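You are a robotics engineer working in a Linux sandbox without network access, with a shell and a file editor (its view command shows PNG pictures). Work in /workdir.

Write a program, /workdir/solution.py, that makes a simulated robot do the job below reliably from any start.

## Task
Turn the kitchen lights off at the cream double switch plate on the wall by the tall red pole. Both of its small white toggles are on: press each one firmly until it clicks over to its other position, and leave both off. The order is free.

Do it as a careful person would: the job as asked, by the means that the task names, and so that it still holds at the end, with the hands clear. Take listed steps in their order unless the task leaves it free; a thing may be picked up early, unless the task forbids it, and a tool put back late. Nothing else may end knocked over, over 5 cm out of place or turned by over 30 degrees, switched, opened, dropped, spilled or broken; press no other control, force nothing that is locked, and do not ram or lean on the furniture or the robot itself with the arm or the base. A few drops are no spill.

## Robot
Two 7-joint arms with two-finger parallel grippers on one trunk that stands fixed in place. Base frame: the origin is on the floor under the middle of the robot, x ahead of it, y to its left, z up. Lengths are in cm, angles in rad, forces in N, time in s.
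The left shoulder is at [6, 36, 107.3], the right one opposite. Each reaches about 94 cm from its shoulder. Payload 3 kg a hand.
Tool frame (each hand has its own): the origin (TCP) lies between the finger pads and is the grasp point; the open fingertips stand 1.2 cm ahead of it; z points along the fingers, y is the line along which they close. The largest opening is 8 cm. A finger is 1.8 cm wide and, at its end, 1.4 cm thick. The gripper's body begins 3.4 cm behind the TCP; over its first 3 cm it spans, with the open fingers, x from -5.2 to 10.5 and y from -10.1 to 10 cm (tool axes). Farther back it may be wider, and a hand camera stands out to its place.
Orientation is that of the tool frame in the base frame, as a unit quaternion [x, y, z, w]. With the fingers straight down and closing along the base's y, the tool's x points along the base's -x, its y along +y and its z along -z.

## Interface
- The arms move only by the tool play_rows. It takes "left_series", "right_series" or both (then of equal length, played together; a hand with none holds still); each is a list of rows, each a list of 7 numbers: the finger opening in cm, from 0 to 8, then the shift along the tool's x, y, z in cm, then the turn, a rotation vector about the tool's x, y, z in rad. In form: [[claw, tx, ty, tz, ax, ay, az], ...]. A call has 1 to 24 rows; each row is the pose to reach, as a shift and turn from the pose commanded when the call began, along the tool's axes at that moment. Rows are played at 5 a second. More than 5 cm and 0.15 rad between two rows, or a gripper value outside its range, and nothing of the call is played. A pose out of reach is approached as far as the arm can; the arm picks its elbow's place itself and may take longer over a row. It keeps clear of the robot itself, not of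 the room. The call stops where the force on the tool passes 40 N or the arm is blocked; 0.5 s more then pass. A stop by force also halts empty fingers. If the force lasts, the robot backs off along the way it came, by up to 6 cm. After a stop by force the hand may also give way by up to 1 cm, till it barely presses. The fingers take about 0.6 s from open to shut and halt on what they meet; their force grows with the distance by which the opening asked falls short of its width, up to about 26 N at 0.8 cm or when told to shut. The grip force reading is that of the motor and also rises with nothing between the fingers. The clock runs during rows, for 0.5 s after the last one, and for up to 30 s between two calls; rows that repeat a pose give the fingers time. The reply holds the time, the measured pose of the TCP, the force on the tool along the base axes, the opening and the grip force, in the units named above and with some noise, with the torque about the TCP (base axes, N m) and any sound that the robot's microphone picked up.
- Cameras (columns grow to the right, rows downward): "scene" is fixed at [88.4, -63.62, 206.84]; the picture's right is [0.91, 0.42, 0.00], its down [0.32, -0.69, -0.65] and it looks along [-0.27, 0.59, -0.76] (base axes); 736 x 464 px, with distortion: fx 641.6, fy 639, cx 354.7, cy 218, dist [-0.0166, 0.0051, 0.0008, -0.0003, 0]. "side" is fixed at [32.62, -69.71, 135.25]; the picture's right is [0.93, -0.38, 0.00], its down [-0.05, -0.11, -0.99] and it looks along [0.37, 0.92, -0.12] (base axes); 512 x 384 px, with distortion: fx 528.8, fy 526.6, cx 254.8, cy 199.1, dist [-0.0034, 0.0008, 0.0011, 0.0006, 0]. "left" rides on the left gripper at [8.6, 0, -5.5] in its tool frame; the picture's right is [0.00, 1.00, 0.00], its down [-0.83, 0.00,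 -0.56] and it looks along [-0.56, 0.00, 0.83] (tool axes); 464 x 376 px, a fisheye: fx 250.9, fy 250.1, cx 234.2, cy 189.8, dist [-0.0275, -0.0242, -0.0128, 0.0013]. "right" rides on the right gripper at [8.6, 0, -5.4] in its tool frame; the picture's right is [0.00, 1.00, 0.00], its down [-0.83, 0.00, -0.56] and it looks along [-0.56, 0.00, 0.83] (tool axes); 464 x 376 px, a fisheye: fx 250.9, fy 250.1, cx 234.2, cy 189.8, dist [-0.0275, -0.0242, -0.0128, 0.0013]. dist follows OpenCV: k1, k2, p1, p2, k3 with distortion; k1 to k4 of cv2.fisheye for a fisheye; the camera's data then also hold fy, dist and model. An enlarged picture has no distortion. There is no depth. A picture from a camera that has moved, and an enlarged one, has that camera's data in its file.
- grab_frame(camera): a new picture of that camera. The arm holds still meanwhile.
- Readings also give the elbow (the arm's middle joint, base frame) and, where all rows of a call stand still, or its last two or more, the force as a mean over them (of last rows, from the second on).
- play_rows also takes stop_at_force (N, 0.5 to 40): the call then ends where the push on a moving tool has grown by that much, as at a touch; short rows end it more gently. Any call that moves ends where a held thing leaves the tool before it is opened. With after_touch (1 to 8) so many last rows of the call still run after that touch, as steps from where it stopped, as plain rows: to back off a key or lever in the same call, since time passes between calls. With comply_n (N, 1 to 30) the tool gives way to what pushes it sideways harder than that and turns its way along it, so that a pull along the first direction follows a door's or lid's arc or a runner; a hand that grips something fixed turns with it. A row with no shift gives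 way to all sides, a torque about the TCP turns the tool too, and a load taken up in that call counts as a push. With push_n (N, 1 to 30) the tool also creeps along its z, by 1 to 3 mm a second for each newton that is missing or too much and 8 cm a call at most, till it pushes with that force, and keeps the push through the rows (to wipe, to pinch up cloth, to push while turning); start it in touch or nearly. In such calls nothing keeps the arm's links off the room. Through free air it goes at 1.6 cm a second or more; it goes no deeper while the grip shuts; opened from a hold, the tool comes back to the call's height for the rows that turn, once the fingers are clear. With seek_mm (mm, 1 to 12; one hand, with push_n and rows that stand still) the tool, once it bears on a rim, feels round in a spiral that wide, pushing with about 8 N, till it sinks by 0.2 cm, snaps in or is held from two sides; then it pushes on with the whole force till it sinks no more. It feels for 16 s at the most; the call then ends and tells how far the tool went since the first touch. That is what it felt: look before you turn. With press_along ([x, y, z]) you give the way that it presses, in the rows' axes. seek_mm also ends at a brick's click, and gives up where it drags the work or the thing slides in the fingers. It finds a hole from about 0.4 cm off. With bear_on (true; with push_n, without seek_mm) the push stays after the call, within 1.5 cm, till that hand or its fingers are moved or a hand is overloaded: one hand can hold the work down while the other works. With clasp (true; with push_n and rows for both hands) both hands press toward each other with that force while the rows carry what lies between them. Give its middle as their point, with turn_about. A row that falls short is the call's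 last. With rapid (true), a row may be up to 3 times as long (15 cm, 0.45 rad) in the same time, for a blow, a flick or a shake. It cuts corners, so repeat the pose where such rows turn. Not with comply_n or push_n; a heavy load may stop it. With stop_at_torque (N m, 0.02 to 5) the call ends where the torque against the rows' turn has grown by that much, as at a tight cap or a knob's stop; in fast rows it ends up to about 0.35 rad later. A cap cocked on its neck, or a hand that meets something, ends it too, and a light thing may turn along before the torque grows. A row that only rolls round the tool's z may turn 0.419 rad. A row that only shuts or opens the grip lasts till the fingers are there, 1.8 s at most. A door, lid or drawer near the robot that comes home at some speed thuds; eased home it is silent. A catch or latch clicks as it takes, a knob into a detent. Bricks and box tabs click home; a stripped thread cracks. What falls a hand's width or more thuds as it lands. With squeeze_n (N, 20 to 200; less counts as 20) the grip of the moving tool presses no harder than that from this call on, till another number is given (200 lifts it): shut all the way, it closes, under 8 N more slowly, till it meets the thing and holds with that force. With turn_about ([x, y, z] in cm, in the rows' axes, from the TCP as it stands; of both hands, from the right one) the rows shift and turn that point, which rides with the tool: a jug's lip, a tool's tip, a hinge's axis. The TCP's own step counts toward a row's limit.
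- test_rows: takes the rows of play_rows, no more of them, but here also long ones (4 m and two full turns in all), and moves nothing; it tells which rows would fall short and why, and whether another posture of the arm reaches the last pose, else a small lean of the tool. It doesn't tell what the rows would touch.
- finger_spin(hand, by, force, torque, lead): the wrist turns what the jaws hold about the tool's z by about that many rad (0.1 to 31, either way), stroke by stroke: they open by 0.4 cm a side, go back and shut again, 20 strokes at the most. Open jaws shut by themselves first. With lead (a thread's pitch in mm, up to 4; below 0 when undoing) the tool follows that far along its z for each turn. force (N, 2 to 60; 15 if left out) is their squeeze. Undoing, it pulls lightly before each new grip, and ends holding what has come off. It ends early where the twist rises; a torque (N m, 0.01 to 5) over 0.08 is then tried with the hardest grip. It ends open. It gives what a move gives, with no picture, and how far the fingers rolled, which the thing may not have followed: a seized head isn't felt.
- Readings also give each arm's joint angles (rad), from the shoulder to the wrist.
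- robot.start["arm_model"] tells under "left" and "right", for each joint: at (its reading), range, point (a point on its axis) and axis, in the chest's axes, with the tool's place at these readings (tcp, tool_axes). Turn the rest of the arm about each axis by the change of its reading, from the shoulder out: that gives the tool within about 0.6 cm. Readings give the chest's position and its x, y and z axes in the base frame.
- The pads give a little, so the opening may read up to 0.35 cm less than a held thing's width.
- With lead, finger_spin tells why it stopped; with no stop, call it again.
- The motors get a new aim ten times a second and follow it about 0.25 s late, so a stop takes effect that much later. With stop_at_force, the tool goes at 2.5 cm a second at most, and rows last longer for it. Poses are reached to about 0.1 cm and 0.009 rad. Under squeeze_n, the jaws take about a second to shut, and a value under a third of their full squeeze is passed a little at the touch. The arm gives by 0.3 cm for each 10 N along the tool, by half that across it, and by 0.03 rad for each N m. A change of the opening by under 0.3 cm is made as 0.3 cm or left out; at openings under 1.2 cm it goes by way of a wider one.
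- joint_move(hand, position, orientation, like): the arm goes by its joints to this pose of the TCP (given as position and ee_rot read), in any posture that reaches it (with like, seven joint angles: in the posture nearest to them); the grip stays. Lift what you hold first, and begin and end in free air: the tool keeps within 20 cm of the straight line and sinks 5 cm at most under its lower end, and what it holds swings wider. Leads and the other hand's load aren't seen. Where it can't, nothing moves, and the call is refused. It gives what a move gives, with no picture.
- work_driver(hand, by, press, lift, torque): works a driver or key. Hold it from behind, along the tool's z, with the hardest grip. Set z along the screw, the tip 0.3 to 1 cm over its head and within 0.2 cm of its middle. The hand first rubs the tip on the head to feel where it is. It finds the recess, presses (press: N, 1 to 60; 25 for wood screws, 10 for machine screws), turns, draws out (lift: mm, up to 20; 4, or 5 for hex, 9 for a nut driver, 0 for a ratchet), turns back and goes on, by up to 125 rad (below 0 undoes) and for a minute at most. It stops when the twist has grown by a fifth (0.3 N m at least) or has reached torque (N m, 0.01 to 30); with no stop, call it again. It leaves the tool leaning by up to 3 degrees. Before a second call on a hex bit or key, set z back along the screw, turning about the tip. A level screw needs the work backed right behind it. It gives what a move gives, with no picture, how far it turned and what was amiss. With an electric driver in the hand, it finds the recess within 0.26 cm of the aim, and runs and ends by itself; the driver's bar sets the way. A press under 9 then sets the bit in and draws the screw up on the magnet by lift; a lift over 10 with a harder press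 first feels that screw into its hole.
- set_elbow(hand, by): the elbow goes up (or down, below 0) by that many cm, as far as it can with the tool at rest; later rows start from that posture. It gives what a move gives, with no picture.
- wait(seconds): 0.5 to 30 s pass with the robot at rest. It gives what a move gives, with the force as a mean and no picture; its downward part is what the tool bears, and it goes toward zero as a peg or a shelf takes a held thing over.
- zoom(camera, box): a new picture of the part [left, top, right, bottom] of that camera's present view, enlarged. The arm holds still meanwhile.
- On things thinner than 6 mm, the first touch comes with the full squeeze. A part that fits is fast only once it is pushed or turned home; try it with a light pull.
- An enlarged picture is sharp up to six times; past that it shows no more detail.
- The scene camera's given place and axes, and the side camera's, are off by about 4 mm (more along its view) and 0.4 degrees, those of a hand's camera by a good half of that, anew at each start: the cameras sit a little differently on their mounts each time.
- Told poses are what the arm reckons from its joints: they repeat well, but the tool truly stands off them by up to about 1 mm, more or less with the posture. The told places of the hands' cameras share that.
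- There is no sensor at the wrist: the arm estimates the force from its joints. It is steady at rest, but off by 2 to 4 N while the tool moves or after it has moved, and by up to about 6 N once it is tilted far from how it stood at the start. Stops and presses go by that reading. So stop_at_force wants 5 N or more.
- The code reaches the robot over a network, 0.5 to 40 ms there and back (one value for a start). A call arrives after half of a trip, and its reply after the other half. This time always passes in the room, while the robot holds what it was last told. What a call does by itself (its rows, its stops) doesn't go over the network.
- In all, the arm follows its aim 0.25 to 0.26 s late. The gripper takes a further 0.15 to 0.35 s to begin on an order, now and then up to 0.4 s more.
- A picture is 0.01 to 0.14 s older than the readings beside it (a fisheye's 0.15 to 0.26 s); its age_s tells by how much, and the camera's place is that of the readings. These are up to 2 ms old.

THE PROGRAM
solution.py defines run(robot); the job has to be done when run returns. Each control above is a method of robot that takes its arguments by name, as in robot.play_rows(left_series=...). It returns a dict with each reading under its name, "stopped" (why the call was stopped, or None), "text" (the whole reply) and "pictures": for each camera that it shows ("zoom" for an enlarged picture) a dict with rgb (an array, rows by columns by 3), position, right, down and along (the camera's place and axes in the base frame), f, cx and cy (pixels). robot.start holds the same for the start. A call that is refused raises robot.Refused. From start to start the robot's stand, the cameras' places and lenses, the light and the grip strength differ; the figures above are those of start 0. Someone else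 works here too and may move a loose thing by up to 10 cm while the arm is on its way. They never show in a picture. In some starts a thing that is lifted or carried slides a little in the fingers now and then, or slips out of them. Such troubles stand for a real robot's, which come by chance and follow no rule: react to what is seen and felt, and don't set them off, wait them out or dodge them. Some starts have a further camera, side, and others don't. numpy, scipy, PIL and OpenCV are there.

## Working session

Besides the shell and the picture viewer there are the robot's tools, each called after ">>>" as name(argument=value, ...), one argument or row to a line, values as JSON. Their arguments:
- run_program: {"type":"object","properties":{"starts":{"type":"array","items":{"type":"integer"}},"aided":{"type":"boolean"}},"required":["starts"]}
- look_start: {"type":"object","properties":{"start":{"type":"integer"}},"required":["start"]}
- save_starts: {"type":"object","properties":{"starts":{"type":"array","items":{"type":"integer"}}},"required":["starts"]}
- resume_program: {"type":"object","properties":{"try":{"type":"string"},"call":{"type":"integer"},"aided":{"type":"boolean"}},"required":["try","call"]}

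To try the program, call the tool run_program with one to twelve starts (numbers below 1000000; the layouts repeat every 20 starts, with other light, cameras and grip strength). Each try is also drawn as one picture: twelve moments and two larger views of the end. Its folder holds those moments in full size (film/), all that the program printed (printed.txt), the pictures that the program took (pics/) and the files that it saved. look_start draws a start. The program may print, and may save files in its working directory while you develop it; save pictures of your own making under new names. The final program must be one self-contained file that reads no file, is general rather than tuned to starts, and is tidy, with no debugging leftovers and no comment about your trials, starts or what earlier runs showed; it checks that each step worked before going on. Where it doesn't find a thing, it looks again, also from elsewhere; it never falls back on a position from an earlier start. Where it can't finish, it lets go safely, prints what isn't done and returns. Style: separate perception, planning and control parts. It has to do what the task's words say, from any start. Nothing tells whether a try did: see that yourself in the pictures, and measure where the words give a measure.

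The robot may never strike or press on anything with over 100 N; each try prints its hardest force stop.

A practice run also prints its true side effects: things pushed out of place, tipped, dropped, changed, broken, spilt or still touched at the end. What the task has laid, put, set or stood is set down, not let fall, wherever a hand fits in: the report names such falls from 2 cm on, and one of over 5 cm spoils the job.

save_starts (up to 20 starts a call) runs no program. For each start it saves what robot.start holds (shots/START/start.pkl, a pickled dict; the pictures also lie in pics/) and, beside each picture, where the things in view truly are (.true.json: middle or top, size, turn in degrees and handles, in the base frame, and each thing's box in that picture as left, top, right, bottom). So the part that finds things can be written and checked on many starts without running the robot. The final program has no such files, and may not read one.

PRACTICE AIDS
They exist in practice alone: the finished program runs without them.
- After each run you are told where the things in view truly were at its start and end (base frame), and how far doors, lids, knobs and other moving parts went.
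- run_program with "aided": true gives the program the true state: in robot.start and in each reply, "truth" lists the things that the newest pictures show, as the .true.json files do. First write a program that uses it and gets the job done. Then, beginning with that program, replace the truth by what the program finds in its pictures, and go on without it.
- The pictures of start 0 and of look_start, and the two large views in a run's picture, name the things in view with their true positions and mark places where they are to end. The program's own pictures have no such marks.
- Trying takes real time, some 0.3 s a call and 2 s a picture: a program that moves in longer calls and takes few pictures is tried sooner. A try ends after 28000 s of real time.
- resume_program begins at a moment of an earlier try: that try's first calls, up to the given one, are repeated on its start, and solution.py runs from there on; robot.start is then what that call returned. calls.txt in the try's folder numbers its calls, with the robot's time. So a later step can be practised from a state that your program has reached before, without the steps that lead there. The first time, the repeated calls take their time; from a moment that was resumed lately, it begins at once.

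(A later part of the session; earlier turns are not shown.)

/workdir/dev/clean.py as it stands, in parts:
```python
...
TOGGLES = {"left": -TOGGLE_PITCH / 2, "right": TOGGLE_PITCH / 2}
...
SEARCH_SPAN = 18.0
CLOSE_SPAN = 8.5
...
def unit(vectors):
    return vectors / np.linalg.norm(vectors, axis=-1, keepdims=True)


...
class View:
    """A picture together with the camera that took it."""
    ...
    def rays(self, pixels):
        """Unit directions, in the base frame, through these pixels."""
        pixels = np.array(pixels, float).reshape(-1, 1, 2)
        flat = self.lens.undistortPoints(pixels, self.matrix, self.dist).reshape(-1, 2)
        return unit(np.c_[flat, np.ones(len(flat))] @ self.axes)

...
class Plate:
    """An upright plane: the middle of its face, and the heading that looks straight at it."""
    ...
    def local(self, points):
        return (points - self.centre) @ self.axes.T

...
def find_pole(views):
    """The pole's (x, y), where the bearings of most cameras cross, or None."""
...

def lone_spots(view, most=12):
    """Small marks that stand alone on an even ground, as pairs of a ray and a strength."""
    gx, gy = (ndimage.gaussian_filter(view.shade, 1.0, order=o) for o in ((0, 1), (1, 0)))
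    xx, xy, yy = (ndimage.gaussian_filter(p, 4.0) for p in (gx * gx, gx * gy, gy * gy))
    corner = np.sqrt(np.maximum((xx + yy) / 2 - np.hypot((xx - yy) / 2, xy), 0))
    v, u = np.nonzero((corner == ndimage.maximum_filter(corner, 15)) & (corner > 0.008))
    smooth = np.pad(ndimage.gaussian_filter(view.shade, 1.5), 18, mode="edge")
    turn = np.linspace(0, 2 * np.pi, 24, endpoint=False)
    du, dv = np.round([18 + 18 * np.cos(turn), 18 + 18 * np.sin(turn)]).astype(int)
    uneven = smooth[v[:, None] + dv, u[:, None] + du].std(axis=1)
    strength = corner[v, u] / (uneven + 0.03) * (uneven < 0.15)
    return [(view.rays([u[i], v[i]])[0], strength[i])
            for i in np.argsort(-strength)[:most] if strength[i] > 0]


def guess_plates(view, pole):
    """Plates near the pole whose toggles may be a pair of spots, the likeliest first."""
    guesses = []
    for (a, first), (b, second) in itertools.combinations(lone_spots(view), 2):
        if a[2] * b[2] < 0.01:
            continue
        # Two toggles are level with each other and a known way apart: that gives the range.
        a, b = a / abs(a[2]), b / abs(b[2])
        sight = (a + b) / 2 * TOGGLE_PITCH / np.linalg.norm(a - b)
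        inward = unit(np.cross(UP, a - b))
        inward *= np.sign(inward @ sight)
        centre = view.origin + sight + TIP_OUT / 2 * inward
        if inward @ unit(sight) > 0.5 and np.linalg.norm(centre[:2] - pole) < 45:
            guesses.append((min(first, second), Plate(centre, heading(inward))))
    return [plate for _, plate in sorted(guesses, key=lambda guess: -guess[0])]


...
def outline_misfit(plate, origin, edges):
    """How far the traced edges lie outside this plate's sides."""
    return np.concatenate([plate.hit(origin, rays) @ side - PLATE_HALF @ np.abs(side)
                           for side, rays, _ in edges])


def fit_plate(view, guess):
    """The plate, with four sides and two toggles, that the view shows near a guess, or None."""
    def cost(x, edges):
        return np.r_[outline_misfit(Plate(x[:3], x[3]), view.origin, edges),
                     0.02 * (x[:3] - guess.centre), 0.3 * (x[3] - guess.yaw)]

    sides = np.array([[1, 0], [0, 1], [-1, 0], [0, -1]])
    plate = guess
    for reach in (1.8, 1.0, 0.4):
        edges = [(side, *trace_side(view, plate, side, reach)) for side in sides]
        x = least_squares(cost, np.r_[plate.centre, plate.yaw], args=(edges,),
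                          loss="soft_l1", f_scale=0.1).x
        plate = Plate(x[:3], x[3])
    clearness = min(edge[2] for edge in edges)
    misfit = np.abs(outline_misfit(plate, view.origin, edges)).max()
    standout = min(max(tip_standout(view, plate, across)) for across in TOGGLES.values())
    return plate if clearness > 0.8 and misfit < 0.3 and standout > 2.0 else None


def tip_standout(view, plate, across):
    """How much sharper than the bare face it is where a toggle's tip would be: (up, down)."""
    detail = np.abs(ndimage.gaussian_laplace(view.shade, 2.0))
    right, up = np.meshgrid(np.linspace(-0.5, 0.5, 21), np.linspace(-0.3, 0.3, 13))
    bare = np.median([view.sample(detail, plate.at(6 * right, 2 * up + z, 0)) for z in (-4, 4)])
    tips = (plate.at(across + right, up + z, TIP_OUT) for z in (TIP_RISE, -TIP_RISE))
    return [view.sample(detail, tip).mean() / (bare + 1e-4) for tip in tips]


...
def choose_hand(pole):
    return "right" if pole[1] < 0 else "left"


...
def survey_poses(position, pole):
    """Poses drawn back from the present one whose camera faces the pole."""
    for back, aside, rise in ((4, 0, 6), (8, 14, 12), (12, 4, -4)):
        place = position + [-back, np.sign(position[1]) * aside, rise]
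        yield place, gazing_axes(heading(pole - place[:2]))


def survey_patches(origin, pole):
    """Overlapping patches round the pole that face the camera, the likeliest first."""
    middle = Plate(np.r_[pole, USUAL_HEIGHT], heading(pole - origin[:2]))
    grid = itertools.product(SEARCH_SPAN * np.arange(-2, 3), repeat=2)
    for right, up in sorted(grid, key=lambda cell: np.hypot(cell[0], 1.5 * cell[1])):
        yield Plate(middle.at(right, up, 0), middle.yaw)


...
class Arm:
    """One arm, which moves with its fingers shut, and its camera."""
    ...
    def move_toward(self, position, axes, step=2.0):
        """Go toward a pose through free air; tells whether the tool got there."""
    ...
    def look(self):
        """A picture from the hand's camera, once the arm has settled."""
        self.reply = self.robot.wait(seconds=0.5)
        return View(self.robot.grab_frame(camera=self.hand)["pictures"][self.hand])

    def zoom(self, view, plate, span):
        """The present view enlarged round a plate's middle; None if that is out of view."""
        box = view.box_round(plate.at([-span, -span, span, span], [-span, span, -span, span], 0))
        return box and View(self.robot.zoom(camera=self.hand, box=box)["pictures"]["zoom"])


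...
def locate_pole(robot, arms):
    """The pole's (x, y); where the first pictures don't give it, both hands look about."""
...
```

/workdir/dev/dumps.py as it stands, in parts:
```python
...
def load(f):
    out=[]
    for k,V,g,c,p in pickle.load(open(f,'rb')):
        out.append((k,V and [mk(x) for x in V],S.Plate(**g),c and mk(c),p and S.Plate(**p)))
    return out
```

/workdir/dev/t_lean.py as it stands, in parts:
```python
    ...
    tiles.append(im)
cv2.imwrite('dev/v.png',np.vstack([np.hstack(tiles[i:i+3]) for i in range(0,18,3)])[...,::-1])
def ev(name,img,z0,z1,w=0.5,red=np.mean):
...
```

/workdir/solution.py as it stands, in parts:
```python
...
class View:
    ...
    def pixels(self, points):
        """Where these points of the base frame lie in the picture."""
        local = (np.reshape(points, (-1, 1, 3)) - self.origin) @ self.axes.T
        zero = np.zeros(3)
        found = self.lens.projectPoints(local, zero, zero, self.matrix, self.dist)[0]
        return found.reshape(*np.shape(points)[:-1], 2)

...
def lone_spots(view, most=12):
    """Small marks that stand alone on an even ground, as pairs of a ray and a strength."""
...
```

>>> run_program(
  starts=[5202,5303,6111,0,4,5,9,12,18,7,11,17],
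  aided=true,
)

```text
start 5202: the program ran to its end; ended at 61 s after 52 calls; force stops 0; side effects: none; picture: runs/010_start5202/film.png
truly, at the start (base frame, cm): front kitchen light switch middle [84.3, 2.7, 109.4], turned to 25.0 degrees (shut -25.0, open 25.0); back kitchen light switch middle [87.6, -0.5, 109.4], turned to 25.0 degrees (shut -25.0, open 25.0)
truly, at the end (base frame, cm): front kitchen light switch middle [84.3, 2.7, 108.6], turned to -25.0 degrees (shut -25.0, open 25.0); back kitchen light switch middle [87.6, -0.5, 108.6], turned to -25.0 degrees (shut -25.0, open 25.0); laser switch middle [82.6, -25.8, 97.2], turned to -25.0 degrees (shut -25.0, open 25.0); line laser middle [82.1, -26.2, 91.8], turned to 0.0 degrees (shut -80.0, open 60.0); laser bracket middle [91.1, -17.2, 90.1], slid to -0.0 (shut -20.0, open 79.0); bracket clamp knob middle [94.3, -20.8, 90.5], turned to -0.0 degrees (shut 0.0, open 120.0)
truly, parts that move: front kitchen light switch turns from -25 (shut) to 25 (open) degrees: 25 at the start, -25 to 25 on the way, -25 at the end; back kitchen light switch turns from -25 (shut) to 25 (open) degrees: 25 at the start, -25 to 25 on the way, -25 at the end; laser switch turns from -25 (shut) to 25 (open) degrees: -25 at the start, -25 to -25 on the way, -25 at the end; line laser turns from -80 (shut) to 60 (open) degrees: 0 at the start, 0 to 0 on the way, 0 at the end; laser bracket slides from -200 (shut) to 790 (open) mm: -0 at the start, -0 to -0 on the way, -0 at the end; bracket clamp knob turns from 0 (shut) to 120 (open) degrees: -0 at the start, -0 to -0 on the way, -0 at the end
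The left toggle clicked and is seen off.
The right toggle clicked and is seen off.
Done: both toggles are off.

start 5303: the program ran to its end; ended at 57 s after 44 calls; force stops 0; side effects: none; picture: runs/010_start5303/film.png
truly, at the start (base frame, cm): front kitchen light switch middle [80.8, 6.3, 109.4], turned to 25.0 degrees (shut -25.0, open 25.0); back kitchen light switch middle [84.1, 3.0, 109.4], turned to 25.0 degrees (shut -25.0, open 25.0)
truly, at the end (base frame, cm): front kitchen light switch middle [80.8, 6.3, 108.6], turned to -25.0 degrees (shut -25.0, open 25.0); back kitchen light switch middle [84.1, 3.0, 108.6], turned to -24.9 degrees (shut -25.0, open 25.0); laser switch middle [79.0, -22.2, 97.2], turned to -25.0 degrees (shut -25.0, open 25.0); line laser middle [78.6, -22.7, 91.8], turned to 0.0 degrees (shut -80.0, open 60.0); laser bracket middle [87.6, -13.7, 90.1], slid to -0.0 (shut -20.0, open 79.0); bracket clamp knob middle [90.8, -17.3, 90.5], turned to -0.0 degrees (shut 0.0, open 120.0)
truly, parts that move: front kitchen light switch turns from -25 (shut) to 25 (open) degrees: 25 at the start, -25 to 25 on the way, -25 at the end; back kitchen light switch turns from -25 (shut) to 25 (open) degrees: 25 at the start, -24.9 to 25 on the way, -24.9 at the end; laser switch turns from -25 (shut) to 25 (open) degrees: -25 at the start, -25 to -25 on the way, -25 at the end; line laser turns from -80 (shut) to 60 (open) degrees: 0 at the start, 0 to 0 on the way, 0 at the end; laser bracket slides from -200 (shut) to 790 (open) mm: -0 at the start, -0 to -0 on the way, -0 at the end; bracket clamp knob turns from 0 (shut) to 120 (open) degrees: -0 at the start, -0 to -0 on the way, -0 at the end
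The left toggle clicked and is seen off.
The right toggle clicked and is seen off.
Done: both toggles are off.

start 6111: the program ran to its end; ended at 61 s after 48 calls; force stops 0; side effects: none; picture: runs/010_start6111/film.png
truly, at the start (base frame, cm): front kitchen light switch middle [80.8, 6.3, 109.4], turned to 25.0 degrees (shut -25.0, open 25.0); back kitchen light switch middle [84.1, 3.0, 109.4], turned to 25.0 degrees (shut -25.0, open 25.0)
truly, at the end (base frame, cm): front kitchen light switch middle [80.8, 6.3, 108.6], turned to -25.0 degrees (shut -25.0, open 25.0); back kitchen light switch middle [84.1, 3.0, 108.6], turned to -25.0 degrees (shut -25.0, open 25.0); line laser middle [78.6, -22.7, 91.8], turned to 0.0 degrees (shut -80.0, open 60.0); laser bracket middle [87.6, -13.7, 90.1], slid to -0.0 (shut -20.0, open 79.0); bracket clamp knob middle [90.8, -17.3, 90.5], turned to -0.0 degrees (shut 0.0, open 120.0)
truly, parts that move: front kitchen light switch turns from -25 (shut) to 25 (open) degrees: 25 at the start, -25 to 25 on the way, -25 at the end; back kitchen light switch turns from -25 (shut) to 25 (open) degrees: 25 at the start, -25 to 25 on the way, -25 at the end; line laser turns from -80 (shut) to 60 (open) degrees: 0 at the start, 0 to 0 on the way, 0 at the end; laser bracket slides from -200 (shut) to 790 (open) mm: -0 at the start, -0 to -0 on the way, -0 at the end; bracket clamp knob turns from 0 (shut) to 120 (open) degrees: -0 at the start, -0 to -0 on the way, -0 at the end
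The left toggle clicked and is seen off.
The right toggle clicked and is seen off.
Done: both toggles are off.

start 0: the program ran to its end; ended at 64 s after 48 calls; force stops 0; side effects: none; picture: runs/010_start0/film.png
truly, at the start (base frame, cm): front kitchen light switch middle [77.3, 2.7, 109.4], turned to 25.0 degrees (shut -25.0, open 25.0); back kitchen light switch middle [80.5, -0.5, 109.4], turned to 25.0 degrees (shut -25.0, open 25.0); laser switch middle [75.5, -25.8, 97.2], turned to -25.0 degrees (shut -25.0, open 25.0)
truly, at the end (base frame, cm): front kitchen light switch middle [77.3, 2.7, 108.6], turned to -25.0 degrees (shut -25.0, open 25.0); back kitchen light switch middle [80.5, -0.5, 108.6], turned to -25.0 degrees (shut -25.0, open 25.0); laser switch middle [75.5, -25.8, 97.2], turned to -25.0 degrees (shut -25.0, open 25.0); line laser middle [75.0, -26.2, 91.8], turned to 0.0 degrees (shut -80.0, open 60.0); laser bracket middle [84.1, -17.2, 90.1], slid to -0.0 (shut -20.0, open 79.0); bracket clamp knob middle [87.3, -20.8, 90.5], turned to -0.0 degrees (shut 0.0, open 120.0)
truly, parts that move: front kitchen light switch turns from -25 (shut) to 25 (open) degrees: 25 at the start, -25 to 25 on the way, -25 at the end; back kitchen light switch turns from -25 (shut) to 25 (open) degrees: 25 at the start, -25 to 25 on the way, -25 at the end; laser switch turns from -25 (shut) to 25 (open) degrees: -25 at the start, -25 to -25 on the way, -25 at the end; line laser turns from -80 (shut) to 60 (open) degrees: 0 at the start, 0 to 0 on the way, 0 at the end; laser bracket slides from -200 (shut) to 790 (open) mm: -0 at the start, -0 to -0 on the way, -0 at the end; bracket clamp knob turns from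 0 (shut) to 120 (open) degrees: -0 at the start, -0 to -0 on the way, -0 at the end
The left toggle clicked and is seen off.
The right toggle clicked and is seen off.
Done: both toggles are off.

start 4: the program ran to its end; ended at 62 s after 50 calls; force stops 0; side effects: none; picture: runs/010_start4/film.png
truly, at the start (base frame, cm): front kitchen light switch middle [77.3, 2.7, 109.4], turned to 25.0 degrees (shut -25.0, open 25.0); back kitchen light switch middle [80.5, -0.5, 109.4], turned to 25.0 degrees (shut -25.0, open 25.0)
truly, at the end (base frame, cm): front kitchen light switch middle [77.3, 2.7, 108.6], turned to -25.0 degrees (shut -25.0, open 25.0); back kitchen light switch middle [80.5, -0.5, 108.6], turned to -24.9 degrees (shut -25.0, open 25.0); line laser middle [75.0, -26.2, 91.8], turned to 0.0 degrees (shut -80.0, open 60.0); laser bracket middle [84.1, -17.2, 90.1], slid to -0.0 (shut -20.0, open 79.0); bracket clamp knob middle [87.3, -20.8, 90.5], turned to -0.0 degrees (shut 0.0, open 120.0)
truly, parts that move: front kitchen light switch turns from -25 (shut) to 25 (open) degrees: 25 at the start, -25 to 25 on the way, -25 at the end; back kitchen light switch turns from -25 (shut) to 25 (open) degrees: 25 at the start, -24.9 to 25 on the way, -24.9 at the end; line laser turns from -80 (shut) to 60 (open) degrees: 0 at the start, 0 to 0 on the way, 0 at the end; laser bracket slides from -200 (shut) to 790 (open) mm: -0 at the start, -0 to -0 on the way, -0 at the end; bracket clamp knob turns from 0 (shut) to 120 (open) degrees: -0 at the start, -0 to -0 on the way, -0 at the end
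The left toggle clicked and is seen off.
The right toggle clicked and is seen off.
Done: both toggles are off.

start 5: the program ran to its end; ended at 59 s after 47 calls; force stops 0; side effects: none; picture: runs/010_start5/film.png
truly, at the start (base frame, cm): front kitchen light switch middle [77.3, 9.8, 109.4], turned to 25.0 degrees (shut -25.0, open 25.0); back kitchen light switch middle [80.5, 6.5, 109.4], turned to 25.0 degrees (shut -25.0, open 25.0); line laser middle [75.0, -19.2, 91.8], turned to 0.0 degrees (shut -80.0, open 60.0)
truly, at the end (base frame, cm): front kitchen light switch middle [77.3, 9.8, 108.6], turned to -25.0 degrees (shut -25.0, open 25.0); back kitchen light switch middle [80.5, 6.5, 108.6], turned to -25.0 degrees (shut -25.0, open 25.0); line laser middle [75.0, -19.2, 91.8], turned to 0.0 degrees (shut -80.0, open 60.0); laser bracket middle [84.1, -10.1, 90.1], slid to -0.0 (shut -20.0, open 79.0); bracket clamp knob middle [87.3, -13.8, 90.5], turned to -0.0 degrees (shut 0.0, open 120.0)
truly, parts that move: front kitchen light switch turns from -25 (shut) to 25 (open) degrees: 25 at the start, -25 to 25 on the way, -25 at the end; back kitchen light switch turns from -25 (shut) to 25 (open) degrees: 25 at the start, -25 to 25 on the way, -25 at the end; line laser turns from -80 (shut) to 60 (open) degrees: 0 at the start, 0 to 0 on the way, 0 at the end; laser switch turns from -25 (shut) to 25 (open) degrees: -25 at the start, -25 to -25 on the way, -25 at the end; laser bracket slides from -200 (shut) to 790 (open) mm: -0 at the start, -0 to -0 on the way, -0 at the end; bracket clamp knob turns from 0 (shut) to 120 (open) degrees: -0 at the start, -0 to -0 on the way, -0 at the end
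The left toggle clicked and is seen off.
The right toggle clicked and is seen off.
Done: both toggles are off.

start 9: the program ran to its end; ended at 59 s after 50 calls; force stops 0; side effects: none; picture: runs/010_start9/film.png
truly, at the start (base frame, cm): front kitchen light switch middle [77.3, 9.8, 109.4], turned to 25.0 degrees (shut -25.0, open 25.0); back kitchen light switch middle [80.5, 6.6, 109.4], turned to 25.0 degrees (shut -25.0, open 25.0); laser switch middle [75.5, -18.7, 97.2], turned to -25.0 degrees (shut -25.0, open 25.0)
truly, at the end (base frame, cm): front kitchen light switch middle [77.3, 9.8, 108.6], turned to -25.0 degrees (shut -25.0, open 25.0); back kitchen light switch middle [80.5, 6.6, 108.6], turned to -25.0 degrees (shut -25.0, open 25.0); laser switch middle [75.5, -18.7, 97.2], turned to -25.0 degrees (shut -25.0, open 25.0); line laser middle [75.0, -19.2, 91.8], turned to 0.0 degrees (shut -80.0, open 60.0); laser bracket middle [84.1, -10.1, 90.1], slid to -0.0 (shut -20.0, open 79.0); bracket clamp knob middle [87.3, -13.7, 90.5], turned to -0.0 degrees (shut 0.0, open 120.0)
truly, parts that move: front kitchen light switch turns from -25 (shut) to 25 (open) degrees: 25 at the start, -25 to 25 on the way, -25 at the end; back kitchen light switch turns from -25 (shut) to 25 (open) degrees: 25 at the start, -25 to 25 on the way, -25 at the end; laser switch turns from -25 (shut) to 25 (open) degrees: -25 at the start, -25 to -25 on the way, -25 at the end; line laser turns from -80 (shut) to 60 (open) degrees: 0 at the start, 0 to 0 on the way, 0 at the end; laser bracket slides from -200 (shut) to 790 (open) mm: -0 at the start, -0 to -0 on the way, -0 at the end; bracket clamp knob turns from 0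 (shut) to 120 (open) degrees: -0 at the start, -0 to -0 on the way, -0 at the end
The left toggle clicked and is seen off.
The right toggle clicked and is seen off.
Done: both toggles are off.

start 12: the program ran to its end; ended at 61 s after 46 calls; force stops 0; side effects: none; picture: runs/010_start12/film.png
truly, at the start (base frame, cm): front kitchen light switch middle [77.3, 9.8, 109.4], turned to 25.0 degrees (shut -25.0, open 25.0); back kitchen light switch middle [80.5, 6.6, 109.4], turned to 25.0 degrees (shut -25.0, open 25.0); laser switch middle [75.5, -18.7, 97.2], turned to -25.0 degrees (shut -25.0, open 25.0)
truly, at the end (base frame, cm): front kitchen light switch middle [77.3, 9.8, 108.6], turned to -24.9 degrees (shut -25.0, open 25.0); back kitchen light switch middle [80.5, 6.6, 108.6], turned to -25.0 degrees (shut -25.0, open 25.0); laser switch middle [75.5, -18.7, 97.2], turned to -25.0 degrees (shut -25.0, open 25.0); line laser middle [75.0, -19.2, 91.8], turned to 0.0 degrees (shut -80.0, open 60.0); laser bracket middle [84.1, -10.1, 90.1], slid to -0.0 (shut -20.0, open 79.0); bracket clamp knob middle [87.3, -13.7, 90.5], turned to -0.0 degrees (shut 0.0, open 120.0)
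truly, parts that move: front kitchen light switch turns from -25 (shut) to 25 (open) degrees: 25 at the start, -24.9 to 25 on the way, -24.9 at the end; back kitchen light switch turns from -25 (shut) to 25 (open) degrees: 25 at the start, -25 to 25 on the way, -25 at the end; laser switch turns from -25 (shut) to 25 (open) degrees: -25 at the start, -25 to -25 on the way, -25 at the end; line laser turns from -80 (shut) to 60 (open) degrees: 0 at the start, 0 to 0 on the way, 0 at the end; laser bracket slides from -200 (shut) to 790 (open) mm: -0 at the start, -0 to -0 on the way, -0 at the end; bracket clamp knob turns from 0 (shut) to 120 (open) degrees: -0 at the start, -0 to -0 on the way, -0 at the end
The left toggle clicked and is seen off.
The right toggle clicked and is seen off.
Done: both toggles are off.

start 18: the program ran to its end; ended at 60 s after 48 calls; force stops 0; side effects: none; picture: runs/010_start18/film.png
truly, at the start (base frame, cm): front kitchen light switch middle [80.8, 6.3, 109.4], turned to 25.0 degrees (shut -25.0, open 25.0); back kitchen light switch middle [84.1, 3.0, 109.4], turned to 25.0 degrees (shut -25.0, open 25.0)
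truly, at the end (base frame, cm): front kitchen light switch middle [80.8, 6.3, 108.6], turned to -25.0 degrees (shut -25.0, open 25.0); back kitchen light switch middle [84.1, 3.0, 108.6], turned to -25.0 degrees (shut -25.0, open 25.0); line laser middle [78.6, -22.7, 91.8], turned to 0.0 degrees (shut -80.0, open 60.0); laser bracket middle [87.6, -13.7, 90.1], slid to -0.0 (shut -20.0, open 79.0); bracket clamp knob middle [90.8, -17.3, 90.5], turned to -0.0 degrees (shut 0.0, open 120.0)
truly, parts that move: front kitchen light switch turns from -25 (shut) to 25 (open) degrees: 25 at the start, -25 to 25 on the way, -25 at the end; back kitchen light switch turns from -25 (shut) to 25 (open) degrees: 25 at the start, -25 to 25 on the way, -25 at the end; line laser turns from -80 (shut) to 60 (open) degrees: 0 at the start, 0 to 0 on the way, 0 at the end; laser bracket slides from -200 (shut) to 790 (open) mm: -0 at the start, -0 to -0 on the way, -0 at the end; bracket clamp knob turns from 0 (shut) to 120 (open) degrees: -0 at the start, -0 to -0 on the way, -0 at the end
The left toggle clicked and is seen off.
The right toggle clicked and is seen off.
Done: both toggles are off.

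start 7: the program ran to its end; ended at 61 s after 47 calls; force stops 0; side effects: none; picture: runs/010_start7/film.png
truly, at the start (base frame, cm): front kitchen light switch middle [80.8, 6.3, 109.4], turned to 25.0 degrees (shut -25.0, open 25.0); back kitchen light switch middle [84.1, 3.0, 109.4], turned to 25.0 degrees (shut -25.0, open 25.0)
truly, at the end (base frame, cm): front kitchen light switch middle [80.8, 6.3, 108.6], turned to -25.0 degrees (shut -25.0, open 25.0); back kitchen light switch middle [84.1, 3.0, 108.6], turned to -25.0 degrees (shut -25.0, open 25.0); laser switch middle [79.0, -22.2, 97.2], turned to -25.0 degrees (shut -25.0, open 25.0); line laser middle [78.6, -22.7, 91.8], turned to 0.0 degrees (shut -80.0, open 60.0); laser bracket middle [87.6, -13.7, 90.1], slid to -0.0 (shut -20.0, open 79.0); bracket clamp knob middle [90.8, -17.3, 90.5], turned to -0.0 degrees (shut 0.0, open 120.0)
truly, parts that move: front kitchen light switch turns from -25 (shut) to 25 (open) degrees: 25 at the start, -25 to 25 on the way, -25 at the end; back kitchen light switch turns from -25 (shut) to 25 (open) degrees: 25 at the start, -25 to 25 on the way, -25 at the end; laser switch turns from -25 (shut) to 25 (open) degrees: -25 at the start, -25 to -25 on the way, -25 at the end; line laser turns from -80 (shut) to 60 (open) degrees: 0 at the start, 0 to 0 on the way, 0 at the end; laser bracket slides from -200 (shut) to 790 (open) mm: -0 at the start, -0 to -0 on the way, -0 at the end; bracket clamp knob turns from 0 (shut) to 120 (open) degrees: -0 at the start, -0 to -0 on the way, -0 at the end
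The left toggle clicked and is seen off.
The right toggle clicked and is seen off.
Done: both toggles are off.

start 11: the program ran to its end; ended at 64 s after 52 calls; force stops 0; side effects: none; picture: runs/010_start11/film.png
truly, at the start (base frame, cm): front kitchen light switch middle [80.8, 6.3, 109.4], turned to 25.0 degrees (shut -25.0, open 25.0); back kitchen light switch middle [84.1, 3.0, 109.4], turned to 25.0 degrees (shut -25.0, open 25.0)
truly, at the end (base frame, cm): front kitchen light switch middle [80.8, 6.3, 108.6], turned to -25.0 degrees (shut -25.0, open 25.0); back kitchen light switch middle [84.1, 3.0, 108.6], turned to -24.9 degrees (shut -25.0, open 25.0); laser switch middle [79.0, -22.2, 97.2], turned to -25.0 degrees (shut -25.0, open 25.0); line laser middle [78.6, -22.7, 91.8], turned to 0.0 degrees (shut -80.0, open 60.0); laser bracket middle [87.6, -13.7, 90.1], slid to -0.0 (shut -20.0, open 79.0); bracket clamp knob middle [90.8, -17.3, 90.5], turned to -0.0 degrees (shut 0.0, open 120.0)
truly, parts that move: front kitchen light switch turns from -25 (shut) to 25 (open) degrees: 25 at the start, -25 to 25 on the way, -25 at the end; back kitchen light switch turns from -25 (shut) to 25 (open) degrees: 25 at the start, -24.9 to 25 on the way, -24.9 at the end; laser switch turns from -25 (shut) to 25 (open) degrees: -25 at the start, -25 to -25 on the way, -25 at the end; line laser turns from -80 (shut) to 60 (open) degrees: 0 at the start, 0 to 0 on the way, 0 at the end; laser bracket slides from -200 (shut) to 790 (open) mm: -0 at the start, -0 to -0 on the way, -0 at the end; bracket clamp knob turns from 0 (shut) to 120 (open) degrees: -0 at the start, -0 to -0 on the way, -0 at the end
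The left toggle clicked and is seen off.
The right toggle clicked and is seen off.
Done: both toggles are off.

start 17: the program ran to its end; ended at 58 s after 46 calls; force stops 0; side effects: none; picture: runs/010_start17/film.png
truly, at the start (base frame, cm): front kitchen light switch middle [80.8, 6.3, 109.4], turned to 25.0 degrees (shut -25.0, open 25.0); back kitchen light switch middle [84.1, 3.0, 109.4], turned to 25.0 degrees (shut -25.0, open 25.0)
truly, at the end (base frame, cm): front kitchen light switch middle [80.8, 6.3, 108.6], turned to -25.0 degrees (shut -25.0, open 25.0); back kitchen light switch middle [84.1, 3.0, 108.6], turned to -24.9 degrees (shut -25.0, open 25.0); line laser middle [78.6, -22.7, 91.8], turned to 0.0 degrees (shut -80.0, open 60.0); laser bracket middle [87.6, -13.7, 90.1], slid to -0.0 (shut -20.0, open 79.0); bracket clamp knob middle [90.8, -17.3, 90.5], turned to -0.0 degrees (shut 0.0, open 120.0)
truly, parts that move: front kitchen light switch turns from -25 (shut) to 25 (open) degrees: 25 at the start, -25 to 25 on the way, -25 at the end; back kitchen light switch turns from -25 (shut) to 25 (open) degrees: 25 at the start, -24.9 to 25 on the way, -24.9 at the end; line laser turns from -80 (shut) to 60 (open) degrees: 0 at the start, 0 to 0 on the way, 0 at the end; laser bracket slides from -200 (shut) to 790 (open) mm: -0 at the start, -0 to -0 on the way, -0 at the end; bracket clamp knob turns from 0 (shut) to 120 (open) degrees: -0 at the start, -0 to -0 on the way, -0 at the end
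The left toggle clicked and is seen off.
The right toggle clicked and is seen off.
Done: both toggles are off.
```

```bash
cd /workdir && cp dev/clean.py solution.py && cat > dev/t_log.py <<'E'
import sys,glob,pickle,numpy as np
np.set_printoptions(precision=2,suppress=True,linewidth=200)
for f in sorted(glob.glob(f'runs/{sys.argv[1]}_*/log.pkl')):
    L=pickle.load(open(f,'rb')); Q=np.array([l['q'] for l in L])
    print(f.split('/')[1],'q6',Q[:4,5],'min',Q[:,5].min(),'q5',Q[:3,4],'max',Q[:,4].max(),'reach',sum(l['reach'] for l in L),'elbow z %.0f'%min(l['elbow'][2] for l in L),
      'touch',[(round(float(np.linalg.norm(l['f'])),1)) for l in L if l['stopped']], 'maxF %.1f'%max(np.linalg.norm(l['f']) for l in L),'click z',[float(l['p'][2]) for l in L if l['heard']])
print([l['stopped'] for l in L if l['stopped']])
E
python dev/t_log.py 010
cat > dev/t_perc.py <<'E'
import sys,glob,json,re; sys.path.insert(0,'.')
import solution as S
from solution import *
from PIL import Image
np.set_printoptions(precision=2,suppress=True,linewidth=200)
def pic(f):
    p=json.load(open(f[:-3]+'json')); p['rgb']=np.array(Image.open(f).convert('RGB')); return View(p)
src=open('solution.py').read()
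a=src.index('def fit_plate'); b=src.index('def tip_standout')
exec(src[a:b].replace('def fit_plate','def fit_stats').replace('return plate if clearness > 0.8 and misfit < 0.3 and standout > 2.0 else None','return plate,clearness,misfit,standout'))
C=[np.array(c) for c in ([79.52,1.68,109],[79.52,8.75,109],[86.55,1.68,109],[83.03,5.25,109])]
rows={}
for pre in sys.argv[1:]:
  for d in sorted(glob.glob(f'runs/{pre}_*')):
    fs=sorted(glob.glob(d+'/pics/*.png')); start=[pic(f) for f in fs if '/000_' in f]; fs=[f for f in fs if '/000_' not in f]
    pole=find_pole(start); c=min(C,key=lambda c:np.linalg.norm(c[:2]+[5.85,-17.6]-pole)); P=Plate(c,np.pi/4)
    groups=[]
    for f in fs:
        if 'zoom' in f: groups[-1].append(f)
        else: groups.append([])
    g=guess_plates(pic(groups[0][-2]),pole)
    print(d,[len(x) for x in groups],'guess',g and P.local(g[0].centre),g and round(np.degrees(g[0].yaw)-45),len(g))
    for k,x in enumerate(groups):
        v=pic(x[-1]); p,*st=fit_stats(v,g[0] if k==0 and g else P)
        r=[np.divide(*tip_standout(v,p,a)) for a in TOGGLES.values()]
        rows.setdefault(k,[]).append([*P.local(p.centre),np.degrees(p.yaw)-45,*st,*np.maximum(r,1/np.array(r))])
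for k,R in rows.items():
    R=np.array(R); print(k,len(R),'right up out yaw | clear misfit standout | lean\n  min',R.min(0),'\n  max',R.max(0))
E
python dev/t_perc.py 007 010
```

```text
010_start0 q6 [0.85 0.97 0.73 0.89] min 0.702 q5 [-0.13  1.01  2.39] max 2.635 reach 0 elbow z 129 touch [9.1, 8.0] maxF 10.1 click z [110.35, 110.27]
010_start11 q6 [0.82 1.   0.75 0.86] min 0.649 q5 [-0.1   1.09  2.41] max 2.632 reach 0 elbow z 125 touch [3.0, 1.4] maxF 9.3 click z [110.31, 110.47]
010_start12 q6 [0.79 0.86 0.67 0.76] min 0.534 q5 [0.08 1.14 2.58] max 2.721 reach 0 elbow z 127 touch [3.7, 3.3] maxF 10.7 click z [110.64, 110.52]
010_start17 q6 [1.06 1.04 0.74 0.81] min 0.579 q5 [0.03 1.15 2.42] max 2.599 reach 0 elbow z 126 touch [3.2, 4.3] maxF 9.6 click z [110.52, 110.68]
010_start18 q6 [1.03 1.02 0.75 0.82] min 0.599 q5 [-0.17  1.13  2.44] max 2.621 reach 0 elbow z 125 touch [3.2, 3.7] maxF 10.9 click z [110.66, 110.28]
010_start4 q6 [1.02 0.97 0.76 0.9 ] min 0.716 q5 [-0.12  0.99  2.38] max 2.627 reach 0 elbow z 129 touch [2.6, 2.1] maxF 5.5 click z [110.36, 110.43]
010_start5 q6 [0.69 0.91 0.7  0.78] min 0.555 q5 [-0.06  1.14  2.51] max 2.702 reach 0 elbow z 127 touch [4.8, 5.6] maxF 8.4 click z [110.41, 110.32]
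010_start5202 q6 [0.85 1.14 0.81 0.84] min 0.613 q5 [0.04 1.18 2.35] max 2.546 reach 0 elbow z 124 touch [6.1, 5.3] maxF 7.2 click z [110.22, 110.26]
010_start5303 q6 [0.98 1.   0.74 0.84] min 0.62 q5 [-0.15  1.11  2.42] max 2.625 reach 0 elbow z 125 touch [2.9, 2.8] maxF 9.8 click z [110.4, 110.59]
010_start6111 q6 [0.86 1.01 0.74 0.83] min 0.597 q5 [-0.11  1.13  2.43] max 2.621 reach 0 elbow z 126 touch [1.7, 2.6] maxF 8.2 click z [110.45, 110.35]
010_start7 q6 [1.05 1.02 0.75 0.84] min 0.618 q5 [-0.15  1.12  2.41] max 2.621 reach 0 elbow z 125 touch [4.9, 4.6] maxF 14.0 click z [110.21, 110.23]
010_start9 q6 [0.73 0.85 0.68 0.78] min 0.569 q5 [-0.04  1.1   2.57] max 2.704 reach 0 elbow z 127 touch [4.0, 3.7] maxF 10.9 click z [110.38, 110.35]
["stopped in row 5 (right hand): the force on the tool changed by as much as was asked; the commanded pose now lies on the row's line, as far along as the tool got", "stopped in row 4 (right hand): the force on the tool changed by as much as was asked; the commanded pose now lies on the row's line, as far along as the tool got"]
runs/007_start5000 [3, 1, 1, 1, 1] guess [12.59 22.27 31.99] -1 25
runs/007_start5101 [4, 1, 1, 1, 1] guess [-0.87  0.66  0.73] -1 22
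runs/007_start5202 [5, 1, 1] guess [-0.39  0.46  1.14] 0 17
runs/007_start5303 [2, 1, 1] guess [  5.87  -7.18 -13.24] -2 10
runs/007_start5404 [3, 1, 1, 1, 1] guess [14.11 25.44 33.26] 0 43
runs/007_start5505 [2, 1, 1, 1, 1] guess [  2.39  -5.11 -11.46] 3 19
runs/007_start5606 [2, 1, 1, 1, 1] guess [  4.03  -8.16 -15.96] -2 12
runs/007_start5707 [5, 1, 1, 1, 1] guess [-0.56  0.6   0.25] 1 16
runs/007_start5808 [2, 1, 1, 1, 1] guess [  2.12  -7.17 -14.85] -2 26
runs/007_start5909 [2, 1, 1, 1, 1] guess [  3.13  -8.76 -14.21] -3 26
runs/007_start6010 [5, 1, 1, 1, 1] guess [-0.59  0.4   1.08] 0 19
runs/007_start6111 [2, 1, 1] guess [  5.23  -9.38 -16.96] -2 8
runs/010_start0 [2, 1, 1, 1, 1] guess [  4.28  -7.34 -12.92] -1 18
runs/010_start11 [5, 1, 1, 1, 1] guess [-0.87  1.42  1.81] 1 15
runs/010_start12 [3, 1, 1, 1, 1] guess [2.27 7.53 4.81] -20 3
runs/010_start17 [2, 1, 1, 1, 1] guess [  4.99  -8.94 -16.98] 0 6
runs/010_start18 [2, 1, 1, 1, 1] guess [  6.26  -7.84 -13.5 ] -2 11
runs/010_start4 [2, 1, 1, 1, 1] guess [  5.53  -8.16 -13.63] 0 24
runs/010_start5 [2, 1, 1, 1, 1] guess [-0.34  0.76  0.72] -1 16
runs/010_start5202 [5, 1, 1, 1, 1] guess [-0.18  0.08  0.22] 1 17
runs/010_start5303 [2, 1, 1, 1, 1] guess [  5.87  -7.18 -13.24] -2 10
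runs/010_start6111 [2, 1, 1, 1, 1] guess [  5.23  -9.38 -16.96] -2 8
runs/010_start7 [2, 1, 1, 1, 1] guess [  6.52  -9.39 -14.49] 1 5
runs/010_start9 [5, 1, 1, 1, 1] guess [-0.4   1.09  1.6 ] -1 16
0 24 right up out yaw | clear misfit standout | lean
  min [ -0.57   0.02  -3.14 -40.81   0.     0.     0.95   1.     1.  ] 
  max [17.   21.54 27.87  0.65  6.66  0.63 16.27 13.21 13.19]
1 24 right up out yaw | clear misfit standout | lean
  min [-0.51 -0.15 -0.35 -0.35  2.96  0.   10.93  7.19  7.13] 
  max [ 0.12  0.42  0.54  0.58  8.42  0.05 14.76 11.57 10.64]
2 24 right up out yaw | clear misfit standout | lean
  min [-0.49 -0.25 -0.5  -0.73  2.7   0.    8.03  4.19  5.52] 
  max [ 0.11  0.3   0.28 -0.01  5.79  0.05 12.81  6.95  8.31]
3 21 right up out yaw | clear misfit standout | lean
  min [-0.48 -0.28 -0.52 -0.7   0.98  0.    7.53  5.83  5.29] 
  max [ 0.13  0.32  0.29  0.01  5.88  0.05 13.84 10.44  8.48]
4 21 right up out yaw | clear misfit standout | lean
  min [-0.46 -0.27 -0.56 -1.23  3.02  0.    9.41  6.87  6.57] 
  max [ 0.26  0.29  0.25  1.48  5.59  0.07 16.34 11.6  15.23]
```

```bash
cd /workdir && cat > dev/t_tile.py <<'E'
import sys,glob,json; sys.path.insert(0,'.')
from solution import *
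from PIL import Image
def pic(f):
    p=json.load(open(f[:-3]+'json')); p['rgb']=np.array(Image.open(f).convert('RGB')); return View(p)
T=[]
for d in ['010_start5303','010_start0','010_start12','010_start11','007_start5000']:
    fs=sorted(glob.glob(f'runs/{d}/pics/*.png')); pole=find_pole([pic(f) for f in fs if '/000_' in f])
    fs=[f for f in fs if '/000_' not in f]; n=[i for i,f in enumerate(fs) if 'right' in f][1]
    for f in fs[1:n]:
        v=pic(f); im=v.rgb.copy()
        for r,s in lone_spots(v):
            u=v.pixels(v.origin+r*50).astype(int); cv2.circle(im,tuple(u.tolist()),2,(0,0,255),-1); cv2.putText(im,'%.2f'%s,(u[0]+4,u[1]-6),0,.35,(0,0,255))
        cv2.putText(im,d+f[-13:-9],(4,14),0,.45,(255,255,0))
        c=np.zeros((400,464,3),np.uint8); c[:im.shape[0],:im.shape[1]]=im[:400,:464]; T.append(c)
T+=[T[0]*0]*(-len(T)%4)
Image.fromarray(np.vstack([np.hstack(T[i:i+4]) for i in range(0,len(T),4)])).save('dev/v.png')
E
python dev/t_tile.py
```

```text
(no output)
```

View /workdir/dev/v.png

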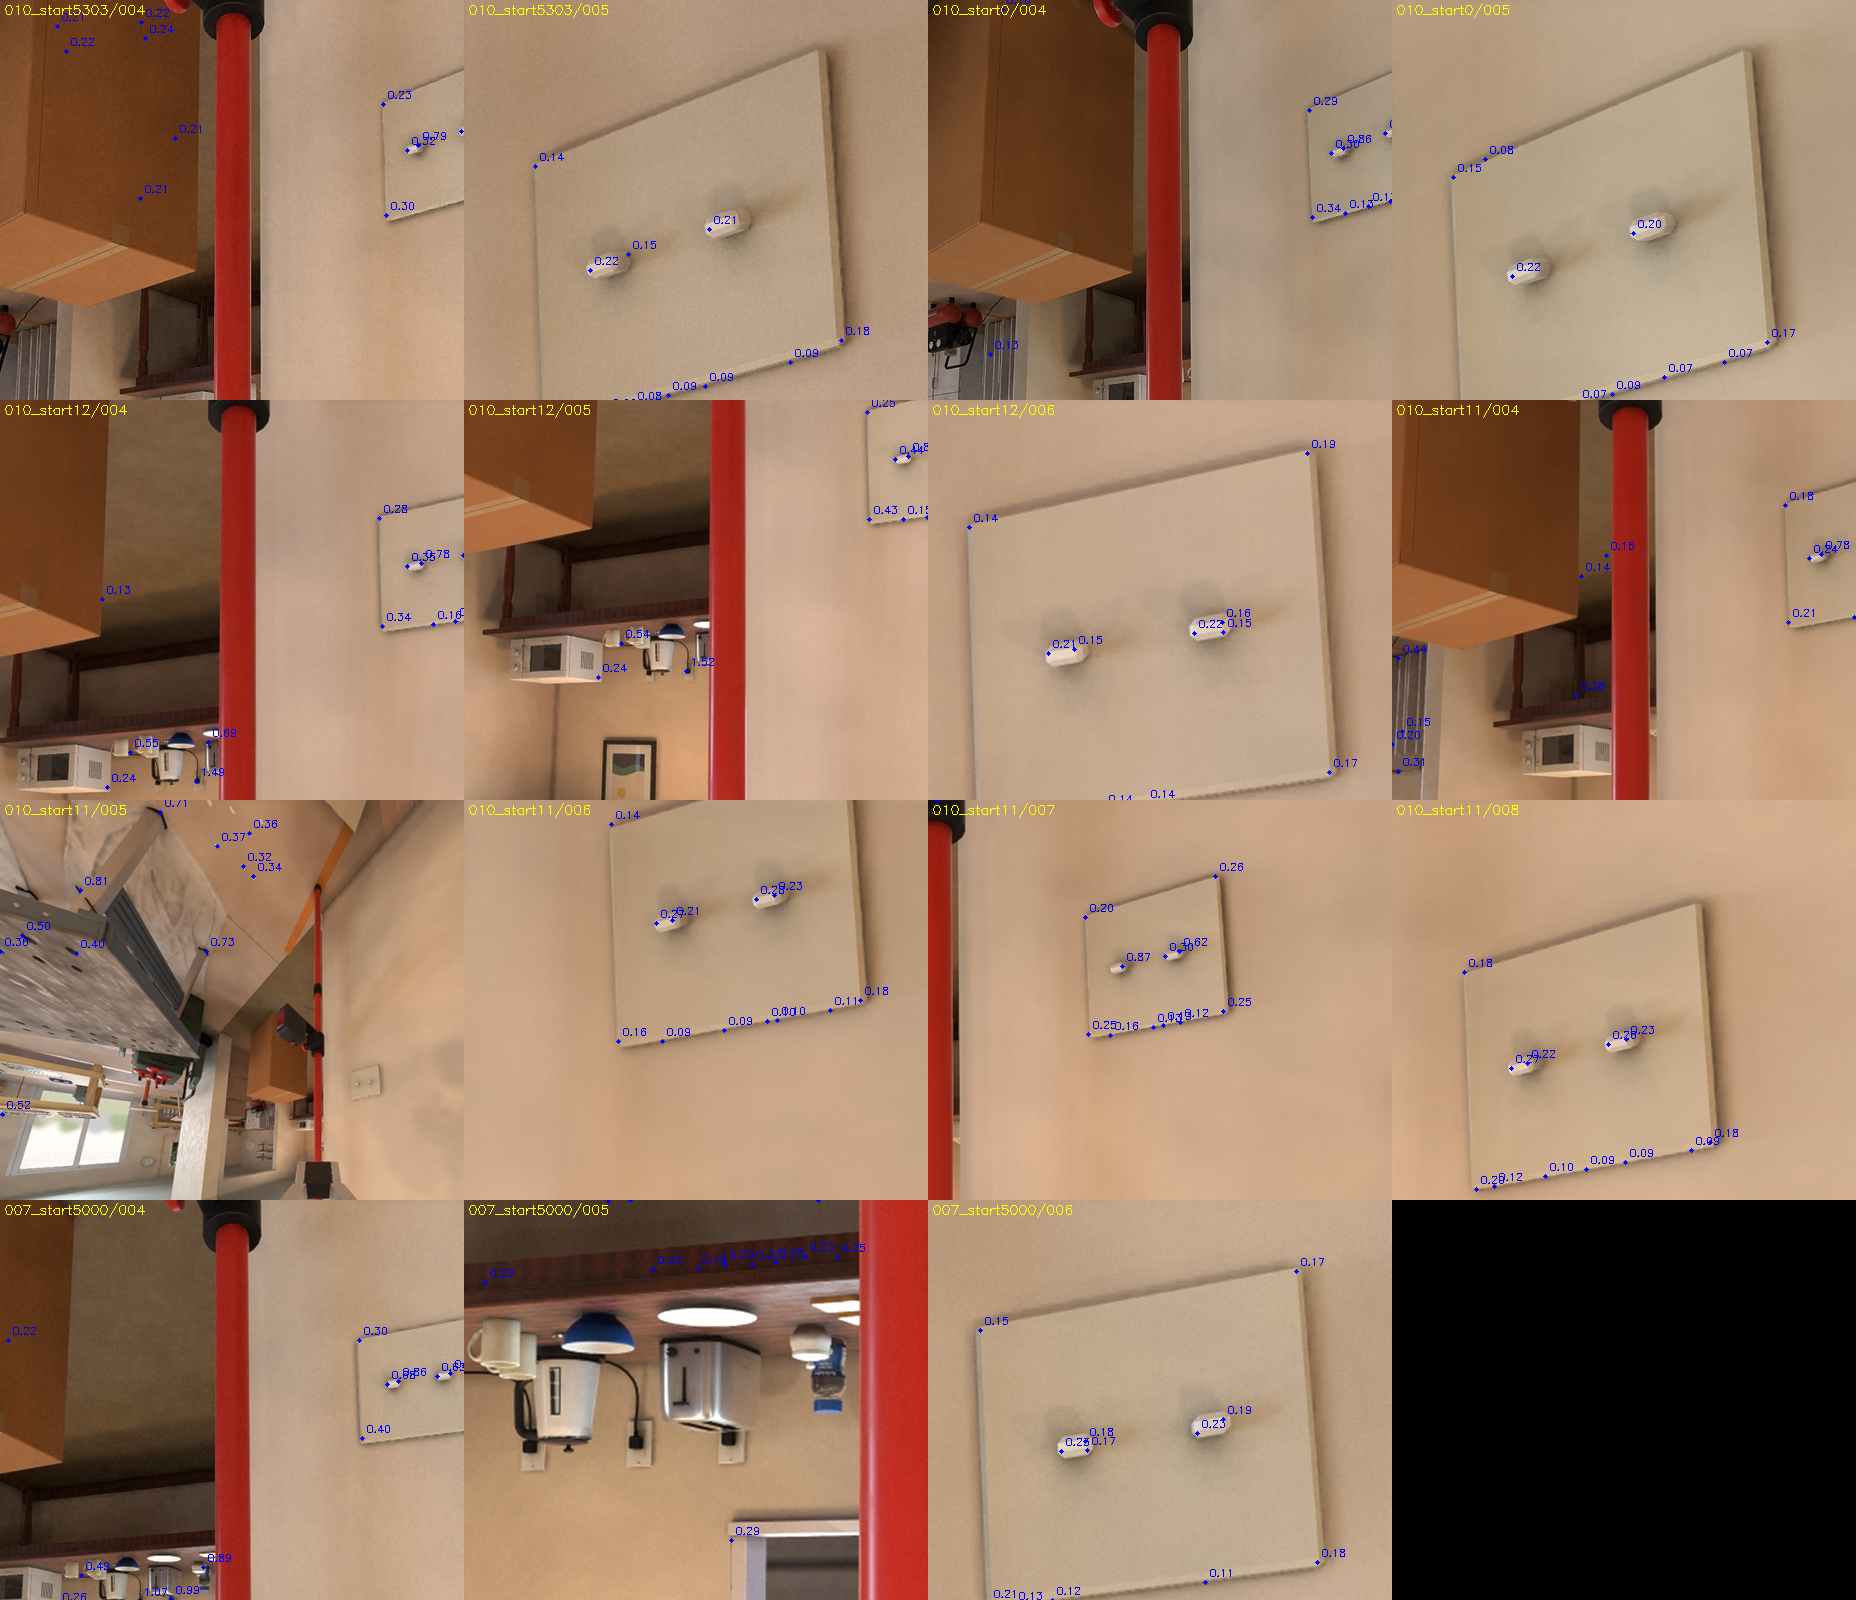

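```bash
cd /workdir && python - <<'E'
s=open('solution.py').read()
a=s.index('def lone_spots'); b=s.index('def guess_plates')
s=s[:a]+'''def lone_spots(view, most=10, radius=20):
    """Small marks that stand alone on an even ground, as pairs of a ray and a strength."""
    gx, gy = (ndimage.gaussian_filter(view.shade, 1.5, order=o) for o in ((0, 1), (1, 0)))
    xx, xy, yy = (ndimage.gaussian_filter(p, 6.0) for p in (gx * gx, gx * gy, gy * gy))
    corner = np.sqrt(np.maximum((xx + yy) / 2 - np.hypot((xx - yy) / 2, xy), 0))
    peaks = (corner == ndimage.maximum_filter(corner, 2 * radius)) & (corner > 0.005)
    v, u = np.add(np.nonzero(peaks[radius:-radius, radius:-radius]), radius)
    turn = np.linspace(0, 2 * np.pi, 24, endpoint=False)
    du, dv = np.round([radius * np.cos(turn), radius * np.sin(turn)]).astype(int)
    ring = ndimage.gaussian_filter(view.shade, 1.5)[v[:, None] + dv, u[:, None] + du]
    uneven = ring.std(axis=1)
    strength = corner[v, u] / (uneven + 0.03) * (uneven < 0.15)
    return [(view.rays([u[i], v[i]])[0], strength[i])
            for i in np.argsort(-strength)[:most] if strength[i] > 0]


'''+s[b:]
s=s.replace('''    def cost(x, edges):
        return np.r_[outline_misfit(Plate(x[:3], x[3]), view.origin, edges),
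                     0.02 * (x[:3] - guess.centre), 0.3 * (x[3] - guess.yaw)]
''','''    def cost(x, start, edges):
        misfit = outline_misfit(Plate(x[:3], x[3]), view.origin, edges)
        return np.r_[misfit, (x - start) * [0.02, 0.02, 0.02, 0.3]]
''')
s=s.replace('''        x = least_squares(cost, np.r_[plate.centre, plate.yaw], args=(edges,),
                          loss="soft_l1", f_scale=0.1).x
''','''        start = np.r_[plate.centre, plate.yaw]
        x = least_squares(cost, start, args=(start, edges), loss="soft_l1", f_scale=0.1).x
''')
s=s.replace('''        if inward @ unit(sight) > 0.5 and np.linalg.norm(centre[:2] - pole) < 45:
''','''        facing = inward @ unit(sight) > 0.5
        if facing and np.linalg.norm(sight) > 25 and np.linalg.norm(centre[:2] - pole) < 45:
''')
open('solution.py','w').write(s)
E
cp solution.py dev/clean.py
cat > dev/tail_search.py <<'E'


def run(robot):
    import pickle
    arms = {hand: Arm(robot, hand) for hand in ("left", "right")}
    pole = locate_pole(robot, arms)
    arm, out = arms[choose_hand(pole)], []
    full = int(robot.start["right_position"][0] * 100) % 6 == 0
    for n, pose in enumerate(survey_poses(arm.position, pole)):
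        ok = arm.move_toward(*pose)
        wide = arm.look()
        print("pose", n, ok, arm.reply["right_joint angles"], "full" if full else "")
        for k, patch in enumerate(survey_patches(wide.origin, pole)):
            if k >= (25 if full else 5 if n == 0 else 3):
                break
            part = arm.zoom(wide, patch, SEARCH_SPAN)
            for guess in guess_plates(part, pole)[:2] if part else []:
                close = arm.zoom(wide, guess, CLOSE_SPAN)
                out.append((n, k, guess.__dict__, close and dict(close.__dict__, lens=None, shade=None)))
    pickle.dump((pole, out), open("search.pkl", "wb"))
E
cat dev/clean.py dev/tail_search.py > solution.py
```

```text
(no output)
```

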